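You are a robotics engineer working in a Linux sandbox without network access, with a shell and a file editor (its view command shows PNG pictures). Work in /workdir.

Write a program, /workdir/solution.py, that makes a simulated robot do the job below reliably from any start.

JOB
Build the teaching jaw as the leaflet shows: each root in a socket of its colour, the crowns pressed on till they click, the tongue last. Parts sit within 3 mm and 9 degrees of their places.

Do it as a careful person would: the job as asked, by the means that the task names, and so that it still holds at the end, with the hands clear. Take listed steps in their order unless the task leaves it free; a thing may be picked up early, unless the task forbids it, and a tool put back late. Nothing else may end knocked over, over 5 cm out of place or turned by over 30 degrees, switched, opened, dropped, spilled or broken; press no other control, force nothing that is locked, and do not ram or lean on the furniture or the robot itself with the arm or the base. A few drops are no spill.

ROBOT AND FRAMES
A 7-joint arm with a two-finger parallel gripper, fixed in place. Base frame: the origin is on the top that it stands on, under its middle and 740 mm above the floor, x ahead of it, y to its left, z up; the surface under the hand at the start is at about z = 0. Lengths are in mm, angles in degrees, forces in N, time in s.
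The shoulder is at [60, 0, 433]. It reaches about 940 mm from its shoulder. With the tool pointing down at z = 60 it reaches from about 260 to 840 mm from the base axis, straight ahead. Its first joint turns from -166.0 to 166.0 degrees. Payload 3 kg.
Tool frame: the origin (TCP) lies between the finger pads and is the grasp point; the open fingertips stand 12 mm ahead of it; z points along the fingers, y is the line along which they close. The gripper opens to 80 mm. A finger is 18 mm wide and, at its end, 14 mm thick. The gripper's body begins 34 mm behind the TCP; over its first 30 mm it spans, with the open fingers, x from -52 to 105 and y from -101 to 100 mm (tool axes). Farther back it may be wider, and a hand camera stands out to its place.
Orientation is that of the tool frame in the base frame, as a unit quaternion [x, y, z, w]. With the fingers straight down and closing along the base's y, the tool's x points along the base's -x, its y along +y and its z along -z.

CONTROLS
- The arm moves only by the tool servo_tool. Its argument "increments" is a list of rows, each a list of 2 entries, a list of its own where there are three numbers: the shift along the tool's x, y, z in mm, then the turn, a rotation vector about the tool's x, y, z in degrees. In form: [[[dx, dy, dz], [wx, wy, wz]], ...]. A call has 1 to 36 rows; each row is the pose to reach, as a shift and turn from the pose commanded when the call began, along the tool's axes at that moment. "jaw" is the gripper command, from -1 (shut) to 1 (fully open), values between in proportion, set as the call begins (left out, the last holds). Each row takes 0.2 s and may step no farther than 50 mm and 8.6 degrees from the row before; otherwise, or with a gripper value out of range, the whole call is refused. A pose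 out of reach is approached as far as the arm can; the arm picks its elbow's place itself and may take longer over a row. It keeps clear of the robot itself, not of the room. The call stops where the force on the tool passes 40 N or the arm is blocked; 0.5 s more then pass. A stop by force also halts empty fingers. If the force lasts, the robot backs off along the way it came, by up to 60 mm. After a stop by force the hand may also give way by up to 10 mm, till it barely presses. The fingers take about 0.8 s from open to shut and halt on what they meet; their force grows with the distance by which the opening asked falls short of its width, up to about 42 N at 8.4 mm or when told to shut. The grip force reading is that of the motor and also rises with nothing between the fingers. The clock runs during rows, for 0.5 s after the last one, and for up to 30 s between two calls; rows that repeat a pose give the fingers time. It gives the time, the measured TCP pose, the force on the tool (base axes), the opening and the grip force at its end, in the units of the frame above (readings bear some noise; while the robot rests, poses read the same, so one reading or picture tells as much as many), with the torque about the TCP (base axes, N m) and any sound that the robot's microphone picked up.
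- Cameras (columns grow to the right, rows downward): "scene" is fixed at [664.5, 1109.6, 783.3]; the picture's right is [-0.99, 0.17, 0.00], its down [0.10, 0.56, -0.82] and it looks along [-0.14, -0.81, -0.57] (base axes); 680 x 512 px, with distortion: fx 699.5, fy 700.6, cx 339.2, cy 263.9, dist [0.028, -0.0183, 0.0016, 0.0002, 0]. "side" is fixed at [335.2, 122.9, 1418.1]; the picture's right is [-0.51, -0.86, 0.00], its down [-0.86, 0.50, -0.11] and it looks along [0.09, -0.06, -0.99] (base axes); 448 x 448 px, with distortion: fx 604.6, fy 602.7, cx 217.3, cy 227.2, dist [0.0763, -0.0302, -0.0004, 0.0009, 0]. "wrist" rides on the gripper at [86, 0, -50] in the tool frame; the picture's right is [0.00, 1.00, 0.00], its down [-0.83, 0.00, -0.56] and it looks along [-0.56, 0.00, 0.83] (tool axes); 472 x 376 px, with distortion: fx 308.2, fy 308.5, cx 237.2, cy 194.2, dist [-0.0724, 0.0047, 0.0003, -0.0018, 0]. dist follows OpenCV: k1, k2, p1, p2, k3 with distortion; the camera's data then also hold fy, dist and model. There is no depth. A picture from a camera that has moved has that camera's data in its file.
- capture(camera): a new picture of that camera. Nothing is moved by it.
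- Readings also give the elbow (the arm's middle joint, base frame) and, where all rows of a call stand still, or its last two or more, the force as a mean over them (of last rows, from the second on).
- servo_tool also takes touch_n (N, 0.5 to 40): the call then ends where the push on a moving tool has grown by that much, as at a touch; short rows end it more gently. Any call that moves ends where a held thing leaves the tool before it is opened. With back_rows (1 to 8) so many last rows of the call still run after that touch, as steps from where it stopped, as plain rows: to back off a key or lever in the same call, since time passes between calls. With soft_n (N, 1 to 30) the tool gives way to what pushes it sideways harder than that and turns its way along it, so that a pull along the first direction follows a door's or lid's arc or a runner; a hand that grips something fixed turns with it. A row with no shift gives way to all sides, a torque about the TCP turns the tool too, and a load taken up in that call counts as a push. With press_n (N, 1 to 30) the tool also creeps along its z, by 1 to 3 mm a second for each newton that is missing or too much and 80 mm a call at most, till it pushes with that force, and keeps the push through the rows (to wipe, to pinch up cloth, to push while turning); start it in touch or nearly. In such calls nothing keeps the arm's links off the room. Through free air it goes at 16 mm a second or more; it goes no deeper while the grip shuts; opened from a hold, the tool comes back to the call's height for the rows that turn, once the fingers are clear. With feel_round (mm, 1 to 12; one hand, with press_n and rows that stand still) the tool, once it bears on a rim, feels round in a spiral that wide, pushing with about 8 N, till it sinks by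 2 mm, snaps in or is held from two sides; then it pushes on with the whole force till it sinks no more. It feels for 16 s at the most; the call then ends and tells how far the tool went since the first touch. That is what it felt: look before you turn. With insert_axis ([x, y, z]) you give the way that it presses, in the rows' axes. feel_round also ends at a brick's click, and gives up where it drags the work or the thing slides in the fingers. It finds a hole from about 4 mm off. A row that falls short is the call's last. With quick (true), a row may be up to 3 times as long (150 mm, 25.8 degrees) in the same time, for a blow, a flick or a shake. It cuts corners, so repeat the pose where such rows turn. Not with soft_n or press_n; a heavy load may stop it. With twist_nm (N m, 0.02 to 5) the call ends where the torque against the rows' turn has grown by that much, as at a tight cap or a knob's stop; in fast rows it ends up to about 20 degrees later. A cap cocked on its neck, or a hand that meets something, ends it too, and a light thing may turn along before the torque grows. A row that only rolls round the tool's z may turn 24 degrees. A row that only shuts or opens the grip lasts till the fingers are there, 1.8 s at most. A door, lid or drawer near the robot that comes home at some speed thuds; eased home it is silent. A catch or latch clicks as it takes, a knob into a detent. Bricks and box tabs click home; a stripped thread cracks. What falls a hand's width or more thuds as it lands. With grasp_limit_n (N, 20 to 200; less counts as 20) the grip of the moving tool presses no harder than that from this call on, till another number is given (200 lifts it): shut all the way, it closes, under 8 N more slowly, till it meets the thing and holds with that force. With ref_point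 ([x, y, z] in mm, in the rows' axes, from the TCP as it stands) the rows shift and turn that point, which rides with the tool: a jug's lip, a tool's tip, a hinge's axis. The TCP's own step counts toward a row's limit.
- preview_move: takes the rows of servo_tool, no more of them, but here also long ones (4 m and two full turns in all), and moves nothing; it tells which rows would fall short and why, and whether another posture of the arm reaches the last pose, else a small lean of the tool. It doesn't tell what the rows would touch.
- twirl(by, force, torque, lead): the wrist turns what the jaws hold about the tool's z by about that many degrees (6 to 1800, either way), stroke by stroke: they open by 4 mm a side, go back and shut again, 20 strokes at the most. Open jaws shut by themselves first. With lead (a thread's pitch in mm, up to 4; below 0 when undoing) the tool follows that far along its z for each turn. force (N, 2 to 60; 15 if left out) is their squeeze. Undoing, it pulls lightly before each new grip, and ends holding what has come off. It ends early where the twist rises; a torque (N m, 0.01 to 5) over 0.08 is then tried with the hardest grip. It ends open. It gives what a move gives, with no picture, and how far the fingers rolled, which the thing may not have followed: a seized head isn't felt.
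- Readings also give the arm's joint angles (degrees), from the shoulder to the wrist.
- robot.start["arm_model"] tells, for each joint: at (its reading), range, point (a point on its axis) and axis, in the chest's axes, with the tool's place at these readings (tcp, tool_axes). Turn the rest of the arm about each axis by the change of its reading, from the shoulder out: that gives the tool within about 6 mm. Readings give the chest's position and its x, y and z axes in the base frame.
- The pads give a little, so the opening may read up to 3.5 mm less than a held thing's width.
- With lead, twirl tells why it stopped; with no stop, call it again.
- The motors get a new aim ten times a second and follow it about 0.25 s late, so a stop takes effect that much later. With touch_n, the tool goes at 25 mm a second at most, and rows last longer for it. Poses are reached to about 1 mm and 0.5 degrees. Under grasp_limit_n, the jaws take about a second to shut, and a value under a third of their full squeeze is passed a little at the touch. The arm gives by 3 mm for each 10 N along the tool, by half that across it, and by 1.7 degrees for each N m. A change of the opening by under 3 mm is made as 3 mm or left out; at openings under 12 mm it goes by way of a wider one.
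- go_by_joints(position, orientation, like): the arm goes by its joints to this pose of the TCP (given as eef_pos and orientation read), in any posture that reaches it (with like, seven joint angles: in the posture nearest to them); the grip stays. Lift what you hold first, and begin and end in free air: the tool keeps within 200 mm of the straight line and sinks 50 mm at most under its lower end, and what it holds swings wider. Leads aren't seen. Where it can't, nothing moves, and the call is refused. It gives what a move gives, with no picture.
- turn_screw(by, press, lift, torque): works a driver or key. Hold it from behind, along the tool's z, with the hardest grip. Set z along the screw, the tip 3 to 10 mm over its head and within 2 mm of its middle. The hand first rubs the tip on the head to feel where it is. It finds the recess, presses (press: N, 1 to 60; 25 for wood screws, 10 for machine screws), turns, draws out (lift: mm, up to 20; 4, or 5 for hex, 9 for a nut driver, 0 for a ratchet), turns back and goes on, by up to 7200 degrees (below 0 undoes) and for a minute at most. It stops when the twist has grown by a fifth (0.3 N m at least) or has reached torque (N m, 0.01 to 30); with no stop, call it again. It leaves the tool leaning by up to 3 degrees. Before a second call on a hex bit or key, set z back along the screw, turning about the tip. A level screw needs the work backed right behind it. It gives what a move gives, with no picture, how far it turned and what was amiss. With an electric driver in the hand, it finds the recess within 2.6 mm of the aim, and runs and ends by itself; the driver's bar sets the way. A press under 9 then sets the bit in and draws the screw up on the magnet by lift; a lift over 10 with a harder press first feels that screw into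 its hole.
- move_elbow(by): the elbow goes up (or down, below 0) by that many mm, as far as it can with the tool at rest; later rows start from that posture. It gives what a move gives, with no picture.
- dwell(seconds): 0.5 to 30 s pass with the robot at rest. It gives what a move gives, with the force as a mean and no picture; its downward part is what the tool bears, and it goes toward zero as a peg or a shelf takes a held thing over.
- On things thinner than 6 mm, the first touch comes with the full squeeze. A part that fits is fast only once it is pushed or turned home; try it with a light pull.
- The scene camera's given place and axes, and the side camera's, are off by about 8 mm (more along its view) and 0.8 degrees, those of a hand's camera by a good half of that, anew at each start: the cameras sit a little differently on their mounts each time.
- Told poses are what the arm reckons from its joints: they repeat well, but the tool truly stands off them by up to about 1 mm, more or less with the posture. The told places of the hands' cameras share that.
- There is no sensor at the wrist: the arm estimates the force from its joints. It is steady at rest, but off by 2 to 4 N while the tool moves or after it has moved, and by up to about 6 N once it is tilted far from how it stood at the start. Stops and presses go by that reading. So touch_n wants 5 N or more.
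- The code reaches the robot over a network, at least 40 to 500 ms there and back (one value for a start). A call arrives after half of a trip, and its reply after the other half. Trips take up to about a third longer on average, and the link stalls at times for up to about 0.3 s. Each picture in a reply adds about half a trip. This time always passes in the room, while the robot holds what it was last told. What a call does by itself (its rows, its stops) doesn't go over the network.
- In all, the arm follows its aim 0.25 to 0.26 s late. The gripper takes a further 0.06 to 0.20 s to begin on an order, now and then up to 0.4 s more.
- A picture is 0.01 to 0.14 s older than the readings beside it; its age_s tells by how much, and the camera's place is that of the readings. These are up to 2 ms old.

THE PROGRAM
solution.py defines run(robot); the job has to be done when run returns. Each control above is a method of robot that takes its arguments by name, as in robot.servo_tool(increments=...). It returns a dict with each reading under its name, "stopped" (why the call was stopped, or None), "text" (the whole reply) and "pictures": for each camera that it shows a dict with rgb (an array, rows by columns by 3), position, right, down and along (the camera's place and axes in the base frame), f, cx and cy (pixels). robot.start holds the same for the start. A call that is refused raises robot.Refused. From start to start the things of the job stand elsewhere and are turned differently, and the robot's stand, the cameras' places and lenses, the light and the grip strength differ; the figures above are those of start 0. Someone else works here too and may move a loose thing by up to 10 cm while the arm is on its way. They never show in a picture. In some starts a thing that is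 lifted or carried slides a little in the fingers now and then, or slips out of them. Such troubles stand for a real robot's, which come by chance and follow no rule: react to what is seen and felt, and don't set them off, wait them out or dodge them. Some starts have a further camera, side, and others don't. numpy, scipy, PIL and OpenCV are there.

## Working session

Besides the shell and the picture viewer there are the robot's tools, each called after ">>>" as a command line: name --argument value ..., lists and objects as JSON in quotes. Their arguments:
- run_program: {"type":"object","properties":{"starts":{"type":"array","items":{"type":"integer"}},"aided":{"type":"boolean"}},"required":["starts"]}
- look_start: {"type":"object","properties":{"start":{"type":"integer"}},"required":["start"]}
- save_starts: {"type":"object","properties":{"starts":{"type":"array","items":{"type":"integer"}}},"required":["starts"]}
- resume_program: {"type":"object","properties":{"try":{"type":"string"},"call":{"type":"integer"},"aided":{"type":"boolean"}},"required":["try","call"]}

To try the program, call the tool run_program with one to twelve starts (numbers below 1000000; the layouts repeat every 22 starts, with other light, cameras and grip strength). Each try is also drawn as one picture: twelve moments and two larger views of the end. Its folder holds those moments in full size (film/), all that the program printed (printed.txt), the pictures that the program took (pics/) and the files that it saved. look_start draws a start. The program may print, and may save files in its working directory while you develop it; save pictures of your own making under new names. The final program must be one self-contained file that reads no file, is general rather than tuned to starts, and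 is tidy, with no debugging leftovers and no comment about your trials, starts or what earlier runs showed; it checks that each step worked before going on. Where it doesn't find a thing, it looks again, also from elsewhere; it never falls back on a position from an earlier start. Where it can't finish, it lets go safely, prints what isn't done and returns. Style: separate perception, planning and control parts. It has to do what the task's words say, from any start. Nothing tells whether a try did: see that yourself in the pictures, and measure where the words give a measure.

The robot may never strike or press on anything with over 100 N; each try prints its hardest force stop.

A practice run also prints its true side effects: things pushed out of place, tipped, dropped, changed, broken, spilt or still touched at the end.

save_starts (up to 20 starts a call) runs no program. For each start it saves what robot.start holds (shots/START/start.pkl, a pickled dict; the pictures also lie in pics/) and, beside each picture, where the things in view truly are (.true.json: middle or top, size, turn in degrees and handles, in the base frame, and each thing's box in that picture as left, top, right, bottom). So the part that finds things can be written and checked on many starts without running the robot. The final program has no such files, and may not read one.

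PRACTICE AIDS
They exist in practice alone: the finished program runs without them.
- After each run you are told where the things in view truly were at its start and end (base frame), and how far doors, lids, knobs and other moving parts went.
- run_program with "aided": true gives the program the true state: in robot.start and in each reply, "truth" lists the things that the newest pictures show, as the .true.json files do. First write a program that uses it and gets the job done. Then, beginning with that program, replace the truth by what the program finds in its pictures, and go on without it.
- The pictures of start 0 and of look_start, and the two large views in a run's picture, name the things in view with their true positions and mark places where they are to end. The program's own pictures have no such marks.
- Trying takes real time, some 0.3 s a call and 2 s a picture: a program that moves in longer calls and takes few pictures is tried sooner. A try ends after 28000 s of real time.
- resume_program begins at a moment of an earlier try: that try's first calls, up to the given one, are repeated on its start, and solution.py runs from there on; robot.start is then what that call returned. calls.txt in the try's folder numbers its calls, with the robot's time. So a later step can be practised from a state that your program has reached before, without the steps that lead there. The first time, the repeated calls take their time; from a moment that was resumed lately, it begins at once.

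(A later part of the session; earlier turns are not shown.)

```bash
cd /workdir && cat src/00_head.py src/10_shapes.py
```

```text
"""Builds the teaching jaw: roots into their sockets, crowns pressed on, the tongue last.

The file has five parts: the kit's shapes, perception, planning, control and the job itself.
Lengths are in mm, angles in degrees, and poses are 4 x 4 matrices in the base frame.
"""
import copy
import functools
import itertools
from dataclasses import dataclass, replace

import cv2
import numpy as np
from scipy import ndimage
from scipy.optimize import linear_sum_assignment
from scipy.sparse.csgraph import dijkstra
from scipy.spatial import ConvexHull
from scipy.spatial.transform import Rotation

UP = np.array([0.0, 0.0, 1.0])


def pose(position=(0, 0, 0), turn=(0, 0, 0)):
    """Pose from a position and a rotation vector."""
    T = np.eye(4)
    T[:3, :3] = cv2.Rodrigues(np.radians(np.asarray(turn, float)))[0]
    T[:3, 3] = position
    return T


def flat(x, y, z, yaw):
    """Upright pose, turned by yaw about the vertical."""
    return pose((x, y, z), (0, 0, yaw))


def shifted(T, by):
    """The pose moved along the base axes."""
    return pose(by) @ T


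def inverse(T):
    inv = np.eye(4)
    inv[:3, :3] = T[:3, :3].T
    inv[:3, 3] = -T[:3, :3].T @ T[:3, 3]
    return inv


def place(T, points):
    return np.asarray(points, float) @ T[:3, :3].T + T[:3, 3]


def turn_of(T):
    return Rotation.from_matrix(T[:3, :3]).as_rotvec(degrees=True)


def yaw_of(T):
    return np.degrees(np.arctan2(T[1, 0], T[0, 0]))


def tilt_of(T):
    return np.degrees(np.arccos(np.clip(T[2, 2], -1, 1)))


def difference(A, B):
    """Distance and angle between two poses."""
    D = inverse(A) @ B
    return np.linalg.norm(D[:3, 3]), np.linalg.norm(turn_of(D))


def between(A, B, share):
    D = inverse(A) @ B
    return A @ pose(share * D[:3, 3], share * turn_of(D))


def wrap(angle, period=360):
    return (angle + period / 2) % period - period / 2


def unit(v):
    return v / np.maximum(np.linalg.norm(v, axis=-1, keepdims=True), 1e-9)


def lattice(*axes):
    return np.stack(np.meshgrid(*axes, indexing="ij"), -1)



# ======================================================================================
# The kit: every thing is a set of convex pieces, each of one colour
# ======================================================================================

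FACETS = unit(np.array([d for d in itertools.product((-1, 0, 1), repeat=3) if any(d)]
                       + [(x, y, 0) for x in (-2, -1, 1, 2) for y in (-2, -1, 1, 2) if abs(x) != abs(y)]
                       + [(0, -3 ** 0.5, 1), (0, 3 ** 0.5, -1)], float))
ROOT_FOOT, RIM_HEIGHT, TRAY_HEIGHT, TRAY_FLOOR, HOLE_HALF = 18.0, 42.6, 16.0, 4.0, 13.0


class Shape:
    def __init__(self, name, pieces):
        self.name = name
        self.colours = [colour for colour, _ in pieces]
        self.pieces = [corners for _, corners in pieces]
        self.bounds = np.array([(corners @ FACETS.T).max(0) for corners in self.pieces])
        self.corners = np.vstack(self.pieces)
        low, high = self.corners.min(0), self.corners.max(0)
        self.middle, self.half = (low + high) / 2, (high - low) / 2
        self.radius = np.linalg.norm(self.corners - self.middle, axis=1).max()


class Kind(Shape):
    """A part to be fitted: how high it is held, where it goes, and whether it goes in one way round only."""

    def __init__(self, name, pieces, grip, places, foot=ROOT_FOOT, keyed=False):
        super().__init__(name, pieces)
        self.grip, self.keyed = grip, keyed
        self.seats = [flat(x, y, foot, yaw) for x, y, yaw in places]
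        self.rooted = foot == ROOT_FOOT


@dataclass(eq=False)
class Thing:
    shape: Shape
    pose: np.ndarray

    @property
    def middle(self):
        return place(self.pose, self.shape.middle)


def loft(z, x, y, power=2.0, taper=0.0, shift=0.0, corners=32):
    """Corners of a body through level rings, given their heights and half sizes; a high power squares them."""
    angle = (np.arange(corners) + 0.5) * 2 * np.pi / corners
    u, v = (np.sign(w) * np.abs(w) ** (2 / power) for w in (np.cos(angle), np.sin(angle)))
    z, x, y, shift = (column[:, None] for column in np.broadcast_arrays(np.atleast_1d(z), x, y, shift))
    return np.stack([u * (x - taper * v * y), shift + v * y, z + 0 * u], -1).reshape(-1, 3)


def block(x, y, z):
    return lattice(x, y, z).reshape(-1, 3).astype(float)


def root(colour, x, y, taper=0.0):
    inset = np.array([2.5, 1.2, 0, 0])
    return [(colour, loft([0, 2.4, 7, 24.6], x - inset, y - inset, 14, taper, corners=16))]


def cusps(colour, x, y, base, top, size):
    heights = [base, (base + 3 * top) / 4, top]
    hill = loft(heights, size[0] * np.array([1, 0.52, 0.18]), size[1] * np.array([1, 0.52, 0.18]), corners=12)
    return [(colour, hill + (dx, dy, 0)) for dx in sorted({-x, x}) for dy in (-y, y)]


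def crown(colours, z, x, y, power, hills, mouth):
    """A crown's side, its ends, which on metal look unlike the side, the mouth of its hollow, and its cusps."""
    side, end = colours
    cap = loft([z[-1], z[-1] + 1], [x[-1], x[-1] - 0.4], [y[-1], y[-1] - 0.4], power)
    return [(side, loft(z, x, y, power)), (end, cap), (end, loft([-0.1, 0], x[0] - 0.6, y[0] - 0.6, power)),
            ("hollow", loft([-0.2, -0.1], *mouth, 14, corners=16))] + cusps(end, *hills)


def stump(colour, collar, power, peg):
    return [(colour, loft([24.6, 27], *collar, power)),
            (colour, loft([27, 36.8, 38.5], peg[0] - np.array([0, 0, 1.1]), peg[1] - np.array([0, 0, 1.1]), 14,
                          corners=16))]


# The sockets along the arch: place (x, y, yaw) in the jaw's frame, colour, and half sizes and taper of the rim.
HALF_ARCH = [(-92.4, 54.6, -80.2), (-86.2, 23.2, -77.7), (-78.0, -9.7, -73.2), (-68.8, -36.5, -66.8),
             (-58.5, -57.3, -59.0), (-44.8, -75.05, -43.6), (-27.8, -86.3, -24.1), (-9.5, -91.25, -7.55)]
ARCH = HALF_ARCH + [(-x, y, -yaw) for x, y, yaw in HALF_ARCH[::-1]]
ARCH_COLOURS = ("purple orange red yellow yellow green blue blue "
                "blue blue green yellow black orange metal purple").split()
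RIM_SIZES = {"blue": (8.0, 9.85, 0.13), "green": (9.4, 11.55, 0.13), "yellow": (10.45, 12.45, 0),
             "black": (9.7, 11.3, 0), "orange": (15.15, 13.4, 0), "red": (14.95, 13.3, 0),
             "metal": (12.0, 10.45, 0), "purple": (13.3, 11.7, 0)}


def sockets(colour):
    return [spot for spot, its in zip(ARCH, ARCH_COLOURS) if its == colour]


def gum():
    spots = [(-95.9, 75.0, -81)] + ARCH + [(95.9, 75.0, 81)]
    widths = np.array([21, 22.1, 23.7, 23.5, 21.2, 20.4, 19.2, 17.7, 17.5])
    slices = [place(flat(x, y, 0, yaw), loft([12, 34.5, 42.3], 0, width - np.array([0, 2.4, 4.5]), 14, corners=8))
              for (x, y, yaw), width in zip(spots, np.r_[widths, widths[::-1]])]
    return [("pink", np.vstack(pair)) for pair in zip(slices, slices[1:])]


RIMS = Shape("socket rims", [
    (colour, place(flat(x, y, 0, yaw), loft(RIM_HEIGHT, *RIM_SIZES[colour][:2], 12, RIM_SIZES[colour][2])))
    for (x, y, yaw), colour in zip(ARCH, ARCH_COLOURS)])
IMPLANT_RIM = Shape("implant's rim", [("metal", RIMS.pieces[ARCH_COLOURS.index("metal")])])
JAW = Shape("jaw", [("grey", loft([0, 12], 119.4, 115.2, 15, shift=-2.6, corners=48)),
                    ("pink", loft([12, 27, 30], [24.1, 25.3, 22.8], [44.6, 45.9, 43.4], 2.6, shift=21.2)),
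                    ("pink", loft([30, 39], 7, 20.4, 40, 0.105, 21, corners=8))] + gum())
TRAY = Shape("tray", [("grey", loft([0, TRAY_HEIGHT], 54.7, 106.3, 20, corners=48))])
HOLES = {TRAY: block([-27, 27], [-78, -26, 26, 78], [TRAY_FLOOR]), JAW: [(x, y, ROOT_FOOT) for x, y, _ in ARCH]}
LEAFLET = Shape("leaflet", [("paper", place(pose((0, 0, 1), (-30, 0, 0)), block([-211, 211], [0, 2], [0, 298]))),
                            ("paper", block([-211, 211], [0, 193], [0, 3]))])
GLOVE_BOX = Shape("glove box", [("navy", block([-110, 110], [-57.5, 57.5], [0, 56]))])
JAR = Shape("jar", [("green", loft([0, 41], 31, 31))])
BYSTANDERS = [LEAFLET, GLOVE_BOX, JAR]
STAND = Shape("stand", [("black", block([-205, 150], [-130, 220], [65, 105])),
                        ("paper", loft([0, 70], 122, 122)), ("paper", loft([100, 350], 90, 90) + (60, 0, 0)),
                        ("navy", loft([100, 1200], 40, 40) + (-150, 170, 0))])

INCISOR = Kind("incisor", root("blue", 4.7, 6.1, 0.135) + [("ivory", loft(
    [24.6, 27.5, 30, 34, 39, 44, 48, 49.7], [5.9, 6.6, 7.2, 7.7, 8.3, 8.5, 8.3, 7.6],
    [7.4, 8.4, 8.6, 8.4, 6.8, 4.3, 1.9, 0.9], 2.5, shift=[0, 0, 0, 0, -0.55, -1.3, -1.9, -1.8]))],
    38.0, sockets("blue"), keyed=True)
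CANINE = Kind("canine", root("green", 5.9, 7.75, 0.13) + [("ivory", loft(
    [24.6, 27.5, 30, 35, 40, 44, 48, 51, 52.4], [7.3, 8.0, 8.6, 9.7, 10.1, 9.3, 6.6, 3.1, 0.5],
    [9.3, 10.25, 10.55, 10.3, 8.9, 6.9, 4.5, 2.5, 1.0], 2.45, shift=[0, 0, 0, 0, -0.3, -0.8, -1.3, -1.6, -1.9]))],
    38.0, sockets("green"), keyed=True)
PREMOLAR = Kind("premolar", root("yellow", 7.05, 8.45) + [("ivory", loft(
    [24.5, 27.5, 31, 36, 41, 44.1], [9.15, 9.96, 10.4, 10.6, 10.4, 9.6], [10.5, 11.4, 11.9, 12.1, 11.9, 11.6], 2.43))]
    + cusps("ivory", 0, 7.2, 44.3, 48, (7.9, 5.4)), 39.0, sockets("yellow"))
MOLAR = Kind("molar", root("orange", 11.45, 9.8) + [("ivory", loft(
    [24.6, 27.6, 30.5, 35, 39, 42.3], [14.05, 15.05, 15.5, 15.8, 15.6, 15.2], [13.15, 14.2, 14.6, 14.85, 14.65, 14.1],
    3.1))] + cusps("ivory", 7.3, 7.0, 42.6, 46.5, (7.2, 7.0)), 39.0, sockets("orange"))
WISDOM = Kind("wisdom tooth", root("purple", 9.55, 8.05) + [("ivory", loft(
    [24.5, 27.5, 30, 34, 38, 40], [12.25, 13.4, 13.8, 13.9, 13.7, 13.4], [11.4, 12.45, 12.9, 13.0, 12.8, 12.45],
    3.05))] + cusps("ivory", 6.5, 6.4, 41.1, 44.2, (6.1, 5.9)), 39.0, sockets("purple"))
IMPLANT = Kind("implant", [("metal", loft([0, 2, 16], [5.2, 6.7, 6.7], [5.2, 6.7, 6.7], corners=16)),
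                           ("metal", loft([16, 24.6], 8.6, 6.5, 14, corners=16))]
               + stump("metal", (13.8, 12.9), 3, (7.7, 6.25)), 41.0, sockets("metal"))
PREMOLAR_STUMP = Kind("premolar stump", root("black", 6.6, 8.1) + stump("ivory", (9.2, 10.5), 2.43, (5.65, 6.9)),
                      41.0, sockets("black"))
MOLAR_STUMP = Kind("molar stump", root("red", 11.4, 9.8) + stump("ivory", (13.8, 12.9), 3, (9.9, 8.95)),
                   41.0, sockets("red"))
WHITE_CROWN = Kind("white crown", crown(
    ("white", "white"), [0, 3, 7, 11, 13.8], [14.1, 15.3, 15.8, 15.6, 15.25], [13.2, 14.3, 14.8, 14.6, 14.25], 3.1,
    (7.3, 7.0, 15, 18.2, (7.2, 7.0)), (7.85, 6.4)), 14.5, sockets("metal"), 45.3)
STEEL_CROWN = Kind("steel crown", crown(
    ("mirror", "metal"), [0, 3, 8, 14.7], [9.2, 10.0, 10.4, 9.95], [10.5, 11.4, 11.9, 11.15], 2.5,
    (0, 6.75, 15.7, 20, (7.55, 4.9)), (5.8, 7.05)), 14.5, sockets("black"), 45.3)
GOLD_CROWN = Kind("gold crown", crown(
    ("olive", "gold"), [0, 3, 7, 13.8], [13.6, 14.7, 15.1, 15.2], [12.8, 13.9, 14.3, 14.2], 3.0,
    (7.3, 6.8, 14.8, 18, (6.95, 6.45)), (10.05, 9.1)), 14.5, sockets("red"), 45.3)
TONGUE = Kind("tongue", [("pink", loft([0, 2, 10, 15.2, 19.2, 22.7, 25.3], [22.6, 24.6, 24.8, 23.7, 21.1, 14.5, 6],
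                                       [47.1, 49.7, 49.8, 48, 44.4, 35.1, 20], 2.48, -0.072, corners=40))],
              15.0, [(0, 21.2, 0)], 30.0, keyed=True)

# The leaflet's steps, in three stages: the roots, the crowns and the tongue.
STAGES = [[[INCISOR], [CANINE], [PREMOLAR], [MOLAR], [WISDOM], [IMPLANT, PREMOLAR_STUMP, MOLAR_STUMP]],
          [[WHITE_CROWN, STEEL_CROWN, GOLD_CROWN]],
          [[TONGUE]]]
KINDS = [kind for stage in STAGES for step in stage for kind in step]
CROWN_OF = {IMPLANT: WHITE_CROWN, PREMOLAR_STUMP: STEEL_CROWN, MOLAR_STUMP: GOLD_CROWN}
MOUTHS = {kind: Shape("mouth", [("hollow", kind.pieces[kind.colours.index("hollow")])]) for kind in CROWN_OF.values()}

FINGERTIP = 12


@functools.cache
def hand_balls(gap):
    """The hand as balls (x, y, z, radius) in the tool's frame; the fingers come first."""
    def balls(radius, x, y, z):
        points = block(x, y, z)
        return np.c_[points, np.full(len(points), radius)]

    finger = np.vstack([balls(0.5, [-8.5, 8.5], [0.5, 13.5], [11.5]),
                        balls(2, [-7, -2.3, 2.3, 7], [2, 7, 12], [10, 5, 0]),
                        balls(4, [-5, 0, 5], [4, 12], [-6, -12]), balls(6, [-4, 4], [7, 18], [-20, -28])])
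    finger[:, 1] += gap / 2
    return np.vstack([finger, finger * (1, -1, 1, 1),
                      balls(10, [-11, 11], np.linspace(-91, 91, 17), [-44]),
                      balls(26, [0], np.linspace(-76, 76, 7), [-62, -85]),
                      balls(7, [-46, -36], [-11, 0, 11], [-48, -60, -72]),
                      balls(18, [91], [-7, 7], [-58]), balls(14, [60], [0], [-78]),
                      balls(50, [0], [0], [-125, -165]), balls(58, [0], [0], [-205, -245])])


FINGER_BALLS = int((hand_balls(0)[:, 2] > -30).sum())
```

```bash
cd /workdir && cat src/20_view.py src/21_fit.py src/22_find.py
```

```text
# ======================================================================================
# Perception: pictures
# ======================================================================================

CAMERA_PITCH = 34.18
CAMERA_MOUNT = pose((86, 0, -50), (0, -CAMERA_PITCH, 0)) @ pose(turn=(0, 0, 90))
FINGER_ROW = 265

# Tones are log brightness, redness and blueness, balanced so that the table has TABLE_TONE. A colour runs from a pale
# to a full (redness, blueness), within a tolerance, and between two brightnesses.
TABLE_TONE = np.array([4.55, -0.26, -0.10], np.float32)
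PALETTE = {"table": ((-0.27, -0.03), (-0.24, -0.18), 0.06, (0, 9)),
           "paper": ((-0.01, 0.01), (0.09, -0.05), 0.06, (3.9, 9)),
           "grey": ((-0.01, 0.01), (0.09, -0.01), 0.04, (4.1, 9)),
           "white": ((-0.03, 0.02), (0.05, -0.05), 0.04, (4.7, 9)),
           "metal": ((-0.08, 0.02), (0.01, -0.01), 0.05, (3.7, 5.2)),
           "black": ((-0.14, -0.08), (0.05, -0.03), 0.06, (0, 3.9)),
           "hollow": ((-0.10, 0.05), (0.50, -1.30), 0.25, (0, 4.8)),
           "ivory": ((-0.01, -0.10), (0.18, -0.17), 0.045, (4.2, 9)),
           "gold": ((0.10, -0.40), (0.30, -1.20), 0.12, (0, 9)),
           "olive": ((-0.15, -0.40), (0.15, -1.00), 0.14, (0, 4.6)),
           "yellow": ((0.11, -0.42), (0.22, -1.30), 0.08, (0, 9)),
           "orange": ((0.30, -0.28), (0.68, -0.85), 0.085, (0, 9)),
           "red": ((0.38, -0.10), (1.15, -0.14), 0.06, (0, 9)),
           "pink": ((0.35, 0.03), (0.80, 0.09), 0.055, (0, 9)),
           "purple": ((0.07, 0.21), (0.38, 0.68), 0.075, (0, 9)),
           "blue": ((-0.18, 0.27), (-0.60, 0.50), 0.10, (0, 9)),
           "navy": ((-0.20, 0.42), (-1.00, 0.62), 0.11, (0, 9)),
           "green": ((-0.39, -0.33), (-0.82, -0.52), 0.08, (0, 9))}


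def likeness(tones, colour):
    """How well balanced tones match a colour, from 0 to 1."""
    pale, full, tolerance, (darkest, brightest) = PALETTE[colour]
    run = np.subtract(full, pale, dtype=np.float32)
    offset = tones[..., 1:] - np.float32(pale)
    offset -= (offset @ run / (run @ run)).clip(0, 1)[..., None] * run
    beyond = tones[..., 0] - tones[..., 0].clip(darkest, brightest)
    return np.exp(-((offset[..., 0] ** 2 + offset[..., 1] ** 2) / tolerance ** 2 + (beyond / 0.15) ** 2) / 2)


class Camera:
    """A camera's lens, and what has been measured of how its told place is off."""

    def __init__(self, picture):
        self.K = np.array([[picture["f"], 0, picture["cx"]], [0, picture.get("fy", picture["f"]), picture["cy"]],
                           [0, 0, 1.0]])
        self.size = picture["rgb"].shape[1::-1]
        distortion = np.array(picture.get("dist", np.zeros(5)), float)
        self.maps = cv2.initUndistortRectifyMap(self.K, distortion, None, self.K, self.size, cv2.CV_32FC1)
        self.correction = np.eye(4)
        self.offsets = []
        self.cast = np.zeros(3, np.float32)

    def balance(self, views):
        """Measures the colour cast on the table, which fills most of the views."""
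        tones = np.vstack([view.raw[::4, ::4].reshape(-1, 3) for view in views])
        for reach in (0.16, 0.1, 0.08):
            table = np.linalg.norm((tones - self.cast - TABLE_TONE)[:, 1:], axis=1) < reach
            if table.mean() > 0.02:
                self.cast = np.median(tones[table], 0) - TABLE_TONE


class View:
    """An undistorted picture as log brightness, redness and blueness, and the place it was taken from."""

    def __init__(self, camera, picture, tool=None, gap=None):
        self.camera, self.gap = camera, gap
        self.told = pose(picture["position"])
        axes = np.transpose([picture["right"], picture["down"], picture["along"]])
        self.told[:3, :3] = Rotation.from_matrix(axes).as_matrix()
        if tool is not None:
            camera.offsets.append(tool[:3, 3] - self.tool[:3, 3])
            self.told = shifted(self.told, np.mean(camera.offsets[-30:], 0))
        rgb = cv2.remap(picture["rgb"].astype(np.float32), *camera.maps, cv2.INTER_CUBIC,
                        borderMode=cv2.BORDER_REPLICATE)
        red, green, blue = cv2.split(np.log(cv2.GaussianBlur(rgb.clip(0), (0, 0), 0.5) + 12))
        self.raw = np.dstack([(red + green + blue) / 3, red - green, blue - green])
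        self.settle()

    def settle(self):
        """Takes up the camera's correction, and masks the fingers."""
        self.pose = self.told @ self.camera.correction
        self.usable = np.pad(np.ones(np.subtract(self.raw.shape[:2], 4), np.uint8), 2)
        if self.gap is not None:
            finger = np.vstack([block([-10, 10], [-1, 16], [13, -10]), block([-12, 12], [0, 30], [-25])])
            for side in (-1, 1):
                self.paint(self.usable, place(self.tool, (finger + (0, self.gap / 2, 0)) * (1, side, 1)), 0)

    @property
    def tool(self):
        return self.told @ inverse(CAMERA_MOUNT)

    @property
    def eye(self):
        return self.pose[:3, 3]

    def project(self, points):
        rays = place(inverse(self.pose), points) @ self.camera.K.T
        return rays[..., :2] / np.maximum(rays[..., 2:], 1e-3)

    def tones(self, pixels):
        return sample(self.raw, pixels) - self.camera.cast

    def paint(self, image, corners, value):
        """Fills the silhouette of a convex body."""
        hull = cv2.convexHull(np.clip(self.project(corners) * 16, -1e6, 1e6).astype(np.int32))
        cv2.fillConvexPoly(image, hull, value, shift=4)

    def cover(self, image, thing, value):
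        for piece in thing.shape.pieces:
            self.paint(image, place(thing.pose, piece), value)

    def sees(self, points):
        return sample(self.usable, self.project(points)) > 0

    def faces(self, thing):
        corners, enough = thing.shape.corners, 0.1 if thing.shape in KINDS else 0.3
        return self.sees(place(thing.pose, corners[::len(corners) // 24 + 1])).mean() > enough


def sample(image, pixels):
    """The image's values at these pixels, and zero outside it."""
    count = pixels.size // 2
    width = min(max(count, 1), 4096)
    rows = np.zeros((-(-max(count, 1) // width) * width, 2), np.float32)
    rows[:count] = pixels.reshape(-1, 2).clip(-9, 9999)
    values = cv2.remap(image, rows.reshape(-1, width, 2), None, cv2.INTER_LINEAR)
    return values.reshape(len(rows), -1)[:count].reshape(pixels.shape[:-1] + image.shape[2:])


def blocked(eyes, points, T, bounds):
    """Which lines of sight pass through one of the convex pieces with these bounds at pose T."""
    eyes, points = place(inverse(T), eyes), place(inverse(T), points)
    slope = ((points - eyes) @ FACETS.T)[..., None, :] + 1e-9
    crossing = (bounds - (eyes @ FACETS.T)[..., None, :]) / slope
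    enter = np.where(slope < 0, crossing, 0).max(-1)
    leave = np.where(slope > 0, crossing, 0.997).min(-1)
    return (enter < np.minimum(leave, 0.997)).any(-1)


def hidden(eye, points, things):
    """Which points lie behind or inside one of the things."""
    result = np.zeros(len(points), bool)
    sight = unit(points - eye)
    for thing in things:
        near = np.linalg.norm(np.cross(sight, thing.middle - eye), axis=1) < thing.shape.radius
        if near.any():
            result[near] |= blocked(eye, points[near], thing.pose, thing.shape.bounds)
    return result


# ======================================================================================
# Perception: fitting a shape's outline to the edges in several views
# ======================================================================================

FIXED = (0.01,) * 6
UPRIGHT = (30, 30, 0.01, 0.01, 0.01, 60)
FREE = (30, 30, 30, 60, 60, 60)


def outline(view, thing, others, step):
    """Visible points of the thing's outline, their outward normals in the picture and their pieces' numbers."""
    shape = thing.shape
    bodies = np.split(place(thing.pose, shape.corners), np.cumsum([len(piece) for piece in shape.pieces])[:-1])
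    points, normals, numbers, hulls = [], [], [], []
    for number, corners in enumerate(bodies):
        pixels = view.project(corners).clip(-3000, 3000)
        hull = cv2.convexHull(pixels.astype(np.float32), returnPoints=False)[:, 0]
        after = np.append(hull[1:], hull[0])
        sides = pixels[after] - pixels[hull]
        lengths = np.hypot(*sides.T) + 1e-9
        outward = sides[:, ::-1] * (1, -1) / lengths[:, None]
        ends = np.cumsum(lengths)
        along = np.arange(step / 2, ends[-1], step)
        side = np.searchsorted(ends, along)
        share = ((ends[side] - along) / lengths[side])[:, None]
        points.append(share * corners[hull[side]] + (1 - share) * corners[after[side]])
        normals.append(outward[side])
        numbers.append(np.full(len(side), number))
        hulls.append((outward, (outward * pixels[hull]).sum(1)))
    points, normals, numbers = np.vstack(points), np.vstack(normals), np.concatenate(numbers)
    colours = np.array(shape.colours)
    shown = view.sees(points) & (colours[numbers] != "mirror")
    points, normals, numbers = points[shown], normals[shown], numbers[shown]
    beside = view.project(points) + 0.7 * normals
    covered = np.zeros(len(points), bool)
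    for number, (outward, offsets) in enumerate(hulls):
        inside = ((beside @ outward.T - offsets).max(1) < 0.3) & (numbers != number) & ~covered
        unlike = inside & (colours[numbers] != colours[number])
        if unlike.any():
            inside[unlike] = blocked(view.eye, points[unlike], thing.pose, shape.bounds[number:number + 1])
        covered |= inside
    covered[~covered] = hidden(view.eye, points[~covered], others)
    return points[~covered], normals[~covered], numbers[~covered]


def edges(view, pixels, normals, colours, spread):
    """For each outline point: how far out the likeliest edge lies (pixels), and how clear it is (0 to 1)."""
    reach = int(2 * max(2, 2.5 * spread)) + 5
    offsets = np.arange(-reach, reach + 1) / 2
    profiles = view.tones(pixels[:, None] + offsets[:, None] * normals[:, None])
    slopes = ndimage.gaussian_filter1d(profiles, 1.3, axis=1, order=1, mode="nearest")
    slope = np.linalg.norm(slopes * (2, 3.5, 3.5), axis=2)
    clear = slope / (slope + 0.1)
    rating = clear ** 2 * np.exp(-(offsets / spread) ** 2 / 4.5)
    rating[:, 1:-1] *= (slope[:, 1:-1] >= slope[:, :-2]) & (slope[:, 1:-1] > slope[:, 2:])
    rating = rating[:, 3:-3]
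    for colour in set(colours):
        rows = colours == colour
        like = likeness(profiles[rows], colour)
        rating[rows] *= (0.25 + like[:, :-6]) * (1.25 - like[:, 6:])
    rows, best = np.arange(len(pixels)), rating.argmax(1) + 3
    before, at, after = (slope[rows, best + k] for k in (-1, 0, 1))
    fine = np.clip((before - after) / (2 * (before - 2 * at + after) - 1e-9), -0.5, 0.5)
    return offsets[best] + fine / 2, clear[rows, best] * (rating.max(1) > 0)


@dataclass(eq=False)
class Fit:
    thing: Thing
    support: float = 0.0
    paint: float = 0.0
    count: int = 0

    @property
    def score(self):
        return self.support * self.paint * self.count / (self.count + 40)


def fit(thing, views, spreads, slack=UPRIGHT, others=(), axes=np.eye(3), calibrate=False):
    """Moves the thing till its outline lies on the edges in the views.

    The spreads say, round by round, how many mm off it may still be. The slack says how freely it shifts along and
    turns about the axes. Every view may be off by a little, as the arm's readings are; with calibrate, the place of
    the camera on its mount is found as well. The implant mirrors what is around it, so its colour counts for less.
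    """
    thing = Thing(thing.shape, thing.pose)
    views = [view for view in views if view.faces(thing)]
    if not views:
        return Fit(thing)
    mount = np.array([4, 4, 8, 0.6, 0.6, 0.6]) * (1 if calibrate else 1e-4)
    give = np.concatenate([slack, mount, np.full(3 * len(views), 0.35)])
    state = np.zeros(len(give))
    for spread in spreads:
        rows, misses, weights, tolerances, paints = [], [], [], [], []
        for k, view in enumerate(views):
            columns = slice(12 + 3 * k, 15 + 3 * k)
            eye, turned, f = view.eye, view.pose[:3, :3], view.camera.K[0, 0]
            scale = f / np.linalg.norm(thing.middle - eye)
            seen = Thing(thing.shape, shifted(thing.pose, state[columns]))
            points, normals, numbers = outline(view, seen, others, max(2.0, thing.shape.radius * scale / 25))
            if len(points) < 6:
                continue
            pixels, colours = view.project(points), np.array(thing.shape.colours)[numbers]
            miss, clear = edges(view, pixels, normals, colours, max(0.8, spread * scale))
            local = (points - eye) @ turned
            pull = np.c_[normals, -(normals * local[:, :2]).sum(1) / local[:, 2]] * f / local[:, 2:]
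            row = np.zeros((len(points), len(give)))
            row[:, columns] = pull @ turned.T
            row[:, :3] = row[:, columns] @ axes
            row[:, 3:6] = np.radians(np.cross(points - thing.middle, row[:, columns])) @ axes
            row[:, 6:12] = -np.c_[pull, np.radians(np.cross(local, pull))]
            rows.append(row), misses.append(miss), weights.append(clear)
            tolerances.append(np.full(len(miss), max(0.8, spread * scale)))
            inner = view.tones(pixels - normals * max(1.6, 1.2 * scale))
            paints += [(colour, likeness(inner[colours == colour], colour)) for colour in set(colours)]
        if not rows:
            return Fit(thing)
        J, miss, clear, tolerance = np.vstack(rows), *map(np.concatenate, (misses, weights, tolerances))
        step = np.zeros(len(give))
        for _ in range(4):
            weighted = J.T * (clear ** 2 / (1 + ((miss - J @ step) / (0.6 * tolerance)) ** 2) / tolerance)
            step = np.linalg.solve(weighted @ J + np.diag(give ** -2), weighted @ miss - state / give ** 2)
        state += step
        about = pose(thing.middle)
        thing.pose = about @ pose(axes @ step[:3], axes @ step[3:6]) @ inverse(about) @ thing.pose
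        if calibrate:
            views[0].camera.correction = views[0].camera.correction @ pose(step[6:9], step[9:12])
            for view in views:
                view.settle()
    support = np.mean(clear * np.exp(-((miss - J @ step) / (0.8 * tolerance)) ** 2))
    by_colour = [np.concatenate([like for its, like in paints if its == colour]) for colour in dict(paints)]
    paint = np.mean([(like.sum() + 1) / (len(like) + 2) for like in by_colour])
    return Fit(thing, support, paint ** 0.5 if thing.shape is IMPLANT else paint, len(miss))


# ======================================================================================
# Perception: finding the jaw and the fixtures
# ======================================================================================

def level(height, cell):
    """A level grid over all that the arm reaches."""
    return lattice(np.arange(-300, 1150, cell), np.arange(-900, 1000, cell), [height])[:, :, 0].astype(float)


def colour_map(views, points, colour, others=()):
    """How often the views show that colour at each point."""
    like = seen = 0
    for view in views:
        shown = view.usable.copy()
        for thing in others:
            view.cover(shown, thing, 0)
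        pixels = view.project(points)
        weight = sample(shown, pixels)
        like, seen = like + weight * likeness(view.tones(pixels), colour), seen + weight
    return like / (seen + 0.3)


def best_overlay(evidence, ground, wanted, unwanted, yaws):
    """Slides and turns a template of wanted and unwanted points over a map; gives the best score and pose."""
    cell = ground[1, 0, 0] - ground[0, 0, 0]
    reach = int(np.linalg.norm(np.vstack([wanted, unwanted])[:, :2], axis=1).max() / cell) + 1
    best = (-np.inf, None)
    for yaw in yaws:
        kernel = np.zeros((2 * reach + 1,) * 2, np.float32)
        for points, sign in ((wanted, 1), (unwanted, -1)):
            cells = np.round(place(flat(0, 0, 0, yaw), points)[:, :2] / cell).astype(int) + reach
            np.add.at(kernel, tuple(cells.T), sign / len(points))
        scores = sum(cv2.filter2D(values.astype(np.float32), -1, weights, borderType=cv2.BORDER_CONSTANT)
                     for values, weights in ((evidence, kernel.clip(0)), (evidence.clip(0), kernel.clip(max=0))))
        at = np.unravel_index(scores.argmax(), scores.shape)
        if scores[at] > best[0]:
            best = (scores[at], flat(*ground[at][:2], 0, yaw))
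    return best


def spot_jaw(views):
    """Roughly where the jaw stands, from its pink arch, or None."""
    ground = level(30, 6)
    arch = [flat(x, y, 0, yaw) for x, y, yaw in ARCH]
    wanted = [place(spot, block([-7, 7], [-15, 15], [0])) for spot in arch] + [block([-12, 12], [-9, 11, 31, 51], [0])]
    unwanted = [place(spot, block([-7, 7], [-45], [0])) for spot in arch]
    unwanted += [block([-46, 46], [15, 35, 55, 75], [0]), block([-90, -30, 30, 90], [105], [0])]
    score, found = best_overlay(colour_map(views, ground, "pink"), ground, np.vstack(wanted), np.vstack(unwanted),
                                range(0, 360, 4))
    return Thing(JAW, found) if score > 0.25 else None


def fit_jaw(jaw, views, others=(), calibrate=False, slack=UPRIGHT):
    """The jaw fitted by its outline and then by its sockets' rims."""
    body = fit(jaw, views, [6, 4, 3, 2, 1.5, 1], slack, others, calibrate=calibrate)
    rims = fit(Thing(RIMS, body.thing.pose), views, [1.5, 1, 0.8, 0.6], (1, 1, 0.01, 0.01, 0.01, 0.3), others,
               calibrate=calibrate)
    count = body.count + rims.count
    support = (body.support * body.count + rims.support * rims.count) / max(count, 1)
    return Fit(Thing(JAW, (rims if rims.count > 60 else body).thing.pose), support, body.paint, count)


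class Table:
    """The table's top, as far as it is seen, as a convex polygon."""

    def __init__(self, views):
        ground = level(0, 10)
        green = ndimage.binary_opening(colour_map(views, ground, "table") > 0.35, np.ones((3, 3)))
        self.sides = ConvexHull(ground[green][:, :2]).equations

    def margin(self, points):
        """How far inside its edge the points lie."""
        return -(points[..., :2] @ self.sides[:, :2].T + self.sides[:, 2]).max(-1)


def find_fixture(shape, views, others, table):
    """A thing of one colour that stands on the table, found by its footprint, or None."""
    colour = shape.colours[0]
    ground = level(0 if shape is LEAFLET else shape.corners[:, 2].max(), 8)
    evidence = colour_map(views, ground, colour, others) * (table.margin(ground) > 0)
    evidence = ndimage.grey_closing(evidence, 7) - 0.5 * colour_map(views, ground, "table", others)
    inner, outer = (shape.middle + block(*[np.linspace(-half, half, 12) for half in shape.half[:2] + margin], [0])
                    for margin in (-6, 16))
    outer = outer[(np.abs(outer - shape.middle)[:, :2] > shape.half[:2] + 15).any(1)]
    _, guess = best_overlay(evidence, ground, inner, outer, range(0, 180, 5))
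    centre = pose(shape.middle)
    guesses = [guess @ centre @ flat(0, y, 0, yaw) @ inverse(centre) for y in (-20, 0, 20) for yaw in (0, 180)]
    best = max((fit(Thing(shape, T), views, [16, 12, 8, 5, 3, 2, 1.5], others=others) for T in guesses),
               key=lambda found: found.score)
    return best.thing if best.score > 0.12 else None
```

```bash
cd /workdir && cat src/23_parts.py
```

```text
# ======================================================================================
# Perception: finding the loose parts
# ======================================================================================

PART_COLOURS = sorted({colour for kind in KINDS for colour in kind.colours} - {"mirror", "hollow"})
GREYISH = ("metal", "white")
# The parts' colours that tell against a backdrop; against any other they tell nothing.
TELLING = {"table": set(PART_COLOURS) - {"black"},
           "grey": set(PART_COLOURS) - {"black", *GREYISH},
           "pink": {"ivory"}}
CELL = 4
FAINT, DIM, CLEAR = 0.08, 0.13, 0.3
UPENDED = pose(turn=(180, 0, 0))


def grey_tops(view, known):
    """Masks of the evenly lit tops of the trays and the jaw's plate, and of the trays' holes."""
    tops, holes = np.zeros((2, *view.usable.shape), np.uint8)
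    for thing in known:
        if thing.shape in HOLES:
            plate = thing.shape.pieces[0]
            view.paint(tops, place(thing.pose, plate[plate[:, 2] > 0] * (0.95, 0.97, 1)), 1)
        if thing.shape is TRAY:
            for x, y, _ in HOLES[TRAY]:
                view.paint(holes, place(thing.pose, block([x - 14, x + 14], [y - 14, y + 14], [TRAY_HEIGHT])), 1)
    return tops & view.usable > holes, holes > 0


def cues(view, known):
    """For each pixel: how much it looks like a loose part, and how high the known thing behind it reaches."""
    tones = view.raw - view.camera.cast
    like = {colour: likeness(tones, colour) for colour in {*PART_COLOURS, *TELLING}}
    backdrops = [*TELLING, None]
    backdrop, height = np.zeros(view.usable.shape, np.uint8), np.zeros(view.usable.shape, np.float32)
    for thing in known:
        for colour, piece in zip(thing.shape.colours, thing.shape.pieces):
            corners = place(thing.pose, piece)
            mask = np.zeros_like(backdrop)
            view.paint(mask, corners, backdrops.index(colour if colour in TELLING else None))
            backdrop = np.maximum(backdrop, mask)
            height = np.maximum(height, (mask > 0) * np.float32(corners[:, 2].max()))
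    backdrop = cv2.dilate(backdrop, np.ones((3, 3)))
    odd = np.zeros_like(height)
    for number, (colour, telling) in enumerate(TELLING.items()):
        here = np.max([like[its] for its in telling], 0) * (1 - like[colour]) * (1 - like["table"])
        odd[backdrop == number] = here[backdrop == number]
    tops, holes = grey_tops(view, known)
    tops &= backdrop == backdrops.index("grey")
    if tops.sum() > 200:
        darker = np.median(tones[tops, 0]) - tones[tops, 0]
        odd[tops] = np.maximum(odd[tops], ((darker - 0.2) / 0.15).clip(0, 1) * (1 - like["table"][tops]))
    height[like["table"] > 0.6] = 0
    return np.dstack([odd * view.usable, np.where(view.usable & ~holes, height, 1e4)])


class Evidence:
    """Cells above the table, with how well the views agree that a loose part fills them."""

    def __init__(self, views, known, table, low, high):
        self.views, self.known, self.maps = views, known, [cues(view, known) for view in views]
        self.cells = lattice(*(np.arange(a, b, CELL, dtype=float) for a, b in zip(low, high)), np.arange(2, 68, CELL))
        inside = table.margin(self.cells[:, :, 0]) > 15
        self.filled = np.zeros(self.cells.shape[:3], np.float32)
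        coarse = self.agreement(self.cells[::2, ::2, ::2])
        likely = ndimage.maximum_filter(coarse, 3).repeat(2, 0).repeat(2, 1).repeat(2, 2) > 0.3
        likely = likely[tuple(map(slice, self.filled.shape))] & inside[..., None]
        self.filled[likely] = self.agreement(self.cells[likely])
        for thing in known:
            self.explain(thing, 1)

    def weights(self, points):
        """Yields each view with the points' pixels, how odd these look and how much they say."""
        for view, image in zip(self.views, self.maps):
            pixels = view.project(points)
            odd, height = np.moveaxis(sample(image, pixels), -1, 0)
            yield view, pixels, odd, np.where(points[..., 2] > height, sample(view.usable, pixels), odd)

    def agreement(self, points):
        votes = total = 0
        for _, _, odd, weight in self.weights(points):
            votes, total = votes + odd * weight, total + weight * (2 - odd)
        return votes / (total + 1)

    def colours(self, points):
        """For each of the parts' colours, how often it shows at the points."""
        votes, total = np.zeros((len(PART_COLOURS), len(points))), 0.5
        for view, pixels, odd, weight in self.weights(points):
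            tones = view.tones(pixels)
            votes += [weight * likeness(tones, colour) * (odd if colour in GREYISH else 1) for colour in PART_COLOURS]
            total = total + weight
        return dict(zip(PART_COLOURS, votes / total))

    def borne_out(self, fits):
        """The fits that still count. Trays are grey too, so a grey part counts as far as it stands out from them."""
        for found in fits:
            if set(found.thing.shape.colours) & set(GREYISH):
                top_up = found.thing if tilt_of(found.thing.pose) < 100 else turned(found.thing, UPENDED)
                points = place(top_up.pose, np.vstack(list(stuffing(top_up.shape).values())))
                outside = np.min([depth(points, thing) for thing in self.known], 0) > 0
                share = (self.agreement(points) * outside).sum() / (outside.sum() + 1)
                found.paint *= np.clip((share - 0.15) / 0.2, 0, 1)
        return [found for found in fits if found.score > FAINT]

    def explain(self, thing, margin):
        filled = self.filled > 0.1
        self.filled[filled] *= depth(self.cells[filled], thing) > margin

    def dismiss(self, cells, weights):
        """Clears a lump that no part explains. A long one may be two parts in a row, and is only cut through."""
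        away = np.linalg.norm((cells - np.average(cells, 0, weights))[:, :2], axis=1)
        cells = cells[away < away.min() + 13] if 27 < away.max() < 55 else cells
        self.filled[tuple(np.round((cells - self.cells[0, 0, 0]) / CELL).astype(int).T)] = 0

    def take_lump(self):
        """The cells and weights of the strongest lump that is left, or None."""
        strength = ndimage.uniform_filter(self.filled * (self.filled > 0.3), 3) * (self.filled > 0.3)
        peak = np.unravel_index(strength.argmax(), strength.shape)
        if strength[peak] < 0.12:
            return None
        box = tuple(slice(max(0, k - 25), k + 26) for k in peak)
        labels, _ = ndimage.label(self.filled[box] > 0.3, np.ones((3, 3, 3)))
        lump = labels == labels[tuple(k - part.start for k, part in zip(peak, box))]
        return self.cells[box][lump], self.filled[box][lump]


def depth(points, thing):
    """How far outside the thing the points lie, below zero inside."""
    along = place(inverse(thing.pose), points) @ FACETS.T
    return np.min([(along - bounds).max(-1) for bounds in thing.shape.bounds], 0)


@functools.cache
def stuffing(kind):
    """Points that fill a kind's shape, by colour."""
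    points = (kind.middle + block(*[np.arange(-half + 1, half, kind.radius / 7) for half in kind.half]))
    inside = np.array([(points @ FACETS.T < bounds).all(1) for bounds in kind.bounds])
    return {colour: points[inside[np.array(kind.colours) == colour].any(0)]
            for colour in PART_COLOURS if colour in kind.colours}


def resting_height(spot, known):
    """Where a part's foot stands at this spot: in a hole or socket, on a tray or the jaw's plate, or on the table."""
    for thing in known:
        if thing.shape in HOLES and depth(np.r_[spot[:2], 5], thing) < 0:
            holes = place(thing.pose, HOLES[thing.shape])
            misses = np.linalg.norm((holes - spot)[:, :2], axis=1)
            return holes[misses.argmin()] if misses.min() < 9 else np.r_[spot[:2], thing.shape.pieces[0][:, 2].max()]
    return np.r_[spot[:2], 0]


TUMBLES = np.array([flat(0, 0, 0, heading) @ pose(turn=(0, tilt, 0)) @ flat(0, 0, 0, roll)
                    for tilt, count in ((25, 6), (55, 10), (88, 16), (180, 1))
                    for heading in np.arange(count) * 360 / count for roll in range(0, 360, 90)])


def guesses(cells, weights, evidence, known, kinds):
    """Likely kinds and poses for a lump: (upright ones, tumbled ones)."""
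    low = cells.min(0) - 3 * CELL
    box = lattice(*(np.arange(a, b, CELL) for a, b in zip(low, cells.max(0) + 3.5 * CELL)))
    colours = {colour: share.reshape(box.shape[:3]) for colour, share in evidence.colours(box.reshape(-1, 3)).items()}
    centre = np.average(cells, 0, weights)
    for reach in (40, 25):
        nearness = np.exp(-(np.linalg.norm(cells - centre, axis=1) / reach) ** 2)
        centre = np.average(cells, 0, weights * nearness + 1e-9)

    def rate(kind, poses):
        shares = []
        for colour, points in stuffing(kind).items():
            at = (points @ poses[:, :3, :3].transpose(0, 2, 1) + poses[:, None, :3, 3] - low) / CELL
            shares.append(ndimage.map_coordinates(colours[colour], np.moveaxis(at, -1, 0), order=1).mean(1))
        return np.prod(shares, 0) ** (1 / len(shares))

    upright, tumbled = [], []
    spots = [resting_height(centre + shift, known) for shift in block(*[np.arange(-12, 13, 4)] * 2, [0])]
    for kind in kinds:
        if min(colours[colour].max() for colour in stuffing(kind)) < 0.1:
            continue
        yaws = np.arange(0, 360 if kind.keyed else 180, 45)
        poses = np.array([pose(spot) for spot in spots]) @ np.array([flat(0, 0, 0, yaw) for yaw in yaws])[:, None]
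        poses = poses.reshape(-1, 4, 4)
        rates = rate(kind, poses).reshape(len(yaws), -1)
        upright += [(rates.max(), Thing(kind, poses[k * len(spots) + row.argmax()])) for k, row in enumerate(rates)]
        poses = pose(centre) @ TUMBLES @ pose(-kind.middle)
        poses[:, 2, 3] -= np.minimum(0, (kind.corners @ poses[:, 2, :3].T + poses[:, 2, 3]).min(0))
        for step in (8, 4, 2):
            shifts = np.vstack([np.zeros(3), step * np.eye(3), -step * np.eye(3)])
            tries = np.repeat(poses[:, None], len(shifts), 1)
            tries[..., :3, 3] += shifts
            rates = rate(kind, tries.reshape(-1, 4, 4)).reshape(len(poses), -1)
            best = np.argsort(-rates.max(1))[:step * 4]
            poses, rates = tries[best, rates[best].argmax(1)], rates[best].max(1)
        tumbled += [(value, Thing(kind, T)) for value, T in zip(rates, poses)]
    top = max((value for value, _ in upright + tumbled), default=0)
    return [[thing for value, thing in group if value > max(share * top, 0.05)]
            for group, share in ((upright, 0.25), (tumbled, 0.45))]


def sunk(points, thing, in_holes):
    """How deep the points reach into a thing. With in_holes, its holes give them room."""
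    inside = -depth(points, thing)
    if in_holes and thing.shape in HOLES:
        local, holes = place(inverse(thing.pose), points), np.array(HOLES[thing.shape])
        beside = np.abs(local[:, None, :2] - holes[:, :2]).max(2).min(1) - HOLE_HALF
        inside = np.minimum(inside, np.maximum(beside, holes[0, 2] - local[:, 2]))
    return inside.max()


def rests(thing, known):
    """Whether the thing is borne by the table, a tray or the jaw, and sinks into nothing."""
    corners = np.vstack([place(thing.pose, thing.shape.corners), thing.middle])
    lowest = corners[:, 2].min()
    if lowest < -4 or any(sunk(corners, other, thing.shape.rooted) > 5 for other in known):
        return False
    return lowest < 5 or any(depth(corners - 4 * UP, other).min() < 0 for other in known if other.shape in HOLES)


def stood(thing, known):
    """The thing set upright where it is."""
    return Thing(thing.shape, flat(*resting_height(thing.middle, known), yaw_of(thing.pose)))


def turned(thing, turn):
    """The thing turned about its middle, by a turn in its own frame."""
    centre = pose(thing.shape.middle)
    return Thing(thing.shape, thing.pose @ centre @ turn @ inverse(centre))


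def overturned(found):
    """Other ways up that a crown may be: end over end and, where the fit is poor, on its side."""
    turns = [flat(0, 0, 0, yaw) @ UPENDED for yaw in (0, 90)]
    if found.score < CLEAR:
        level = pose(turn=-turn_of(found.thing.pose))
        turns += [level @ flat(0, 0, 0, heading) @ pose(turn=(0, 90, 0)) @ flat(0, 0, 0, roll)
                  for heading in range(0, 360, 30) for roll in (0, 90)]
    return [turned(found.thing, turn) for turn in turns]


def gaping(thing, views, known):
    """How plainly the mouth of a crown's hollow shows where this pose puts it, from 0 to 1."""
    views = [view for view in views if unit(thing.middle - view.eye) @ thing.pose[:3, 2] > 0.25]
    if thing.shape not in MOUTHS or not views:
        return 0
    mouth = fit(Thing(MOUTHS[thing.shape], thing.pose), views, [1.2, 0.8], (0.5, 0.5, 0.5, 2, 2, 2), known)
    return np.clip((mouth.score - 0.26) / 0.1, 0, 1)


def nearest_views(views, spot, known):
    views = [view for view in views if view.sees(spot) and not hidden(view.eye, spot[None], known)[0]]
    return sorted(views, key=lambda view: np.linalg.norm(view.eye - spot))[:7]


def around(spot, things, reach=200):
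    return [thing for thing in things if np.linalg.norm(thing.middle - spot) < thing.shape.radius + reach]


def contest(upright, tumbled, views, known, merit):
    """Gives the best fit of each likely kind, best first. Upright ones are preferred; crowns are tried both ways up."""
    def refine(things, slack):
        rough = [fit(thing, views, [3, 2], slack, known) for thing in things]
        rough = sorted(zip(map(merit, rough), rough), key=lambda result: -result[0])
        firsts = {found.thing.shape: found for value, found in rough[::-1] if value > 0.4 * rough[0][0]}
        chosen = {*firsts.values(), *(found for _, found in rough[:4])}
        return [fit(found.thing, views, [2, 1.5, 1, 1], slack, known) for found in chosen]

    free = refine(tumbled, FREE)
    upright = upright + [stood(found.thing, known) for found in free if tilt_of(found.thing.pose) < 12]
    erect = refine(upright, UPRIGHT)
    crowns = {found.thing.shape: found for found in sorted(free + erect, key=merit)
              if found.thing.shape in MOUTHS and found.score > FAINT}
    free += refine([thing for found in crowns.values() for thing in overturned(found)], FREE)
    free = [replace(found, paint=found.paint * (1 + gaping(found.thing, views, known)))
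            for found in free if tilt_of(found.thing.pose) > 6]
    results = [(merit(found), found) for found in erect] + [(0.85 * merit(found), found) for found in free]
    results = sorted((result for result in results if result[1].score > FAINT and rests(result[1].thing, known)),
                     key=lambda result: -result[0])
    best = {}
    for value, found in results:
        if value > 0.5 * results[0][0]:
            best.setdefault(found.thing.shape, found)
    return list(best.values())


def identify(cells, weights, evidence, known, kinds):
    """The fits that explain a lump."""
    centre = np.average(cells, 0, weights)
    return contest(*guesses(cells, weights, evidence, known, kinds), nearest_views(evidence.views, centre, known),
                   around(centre, known),
                   lambda found: found.score * (0.25 + np.average(depth(cells, found.thing) < CELL, weights=weights)))


def confirm(part, views, known):
    """The part fitted anew about where it was, however it may be turned: one fit or none."""
    turns = [pose(turn=(0, 0, yaw)) for yaw in range(0, 360 if part.shape.keyed else 180, 30)]
    upright = [Thing(part.shape, stood(part, known).pose @ turn) for turn in turns]
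    tumbled = [Thing(part.shape, part.pose @ turn) for turn in (turns if tilt_of(part.pose) > 1 else turns[:1])]
    return contest(upright, tumbled, views, around(part.middle, known), lambda found: found.score)


def overlap(a, b):
    return min(depth(a.middle, b), depth(b.middle, a)) < 3


def find_parts(views, known, table, low, high, kinds, expected=()):
    """What stands within a rectangle of the table: for each spot, the fits of the kinds that it may be."""
    evidence, fits = Evidence(views, known, table, low, high), []
    for part in expected:
        fits += evidence.borne_out(confirm(part, views, known + [one for one in expected if not overlap(part, one)]))
    parts = [found.thing for found in fits if found.score > CLEAR]
    for part in parts:
        evidence.explain(part, 10)
    while (lump := evidence.take_lump()) is not None:
        rivals = evidence.borne_out(identify(*lump, evidence, known + parts, kinds))
        if rivals and (depth(lump[0], rivals[0].thing) < CELL).any():
            fits += rivals
            parts.append(rivals[0].thing)
            evidence.explain(parts[-1], 10)
        else:
            evidence.dismiss(*lump)
    spots = {}
    for found in sorted(fits, key=lambda found: -found.score):
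        first = next((thing for thing in spots if overlap(thing, found.thing)), found.thing)
        spots.setdefault(first, {}).setdefault(found.thing.shape, found)
    return list(spots.values())
```

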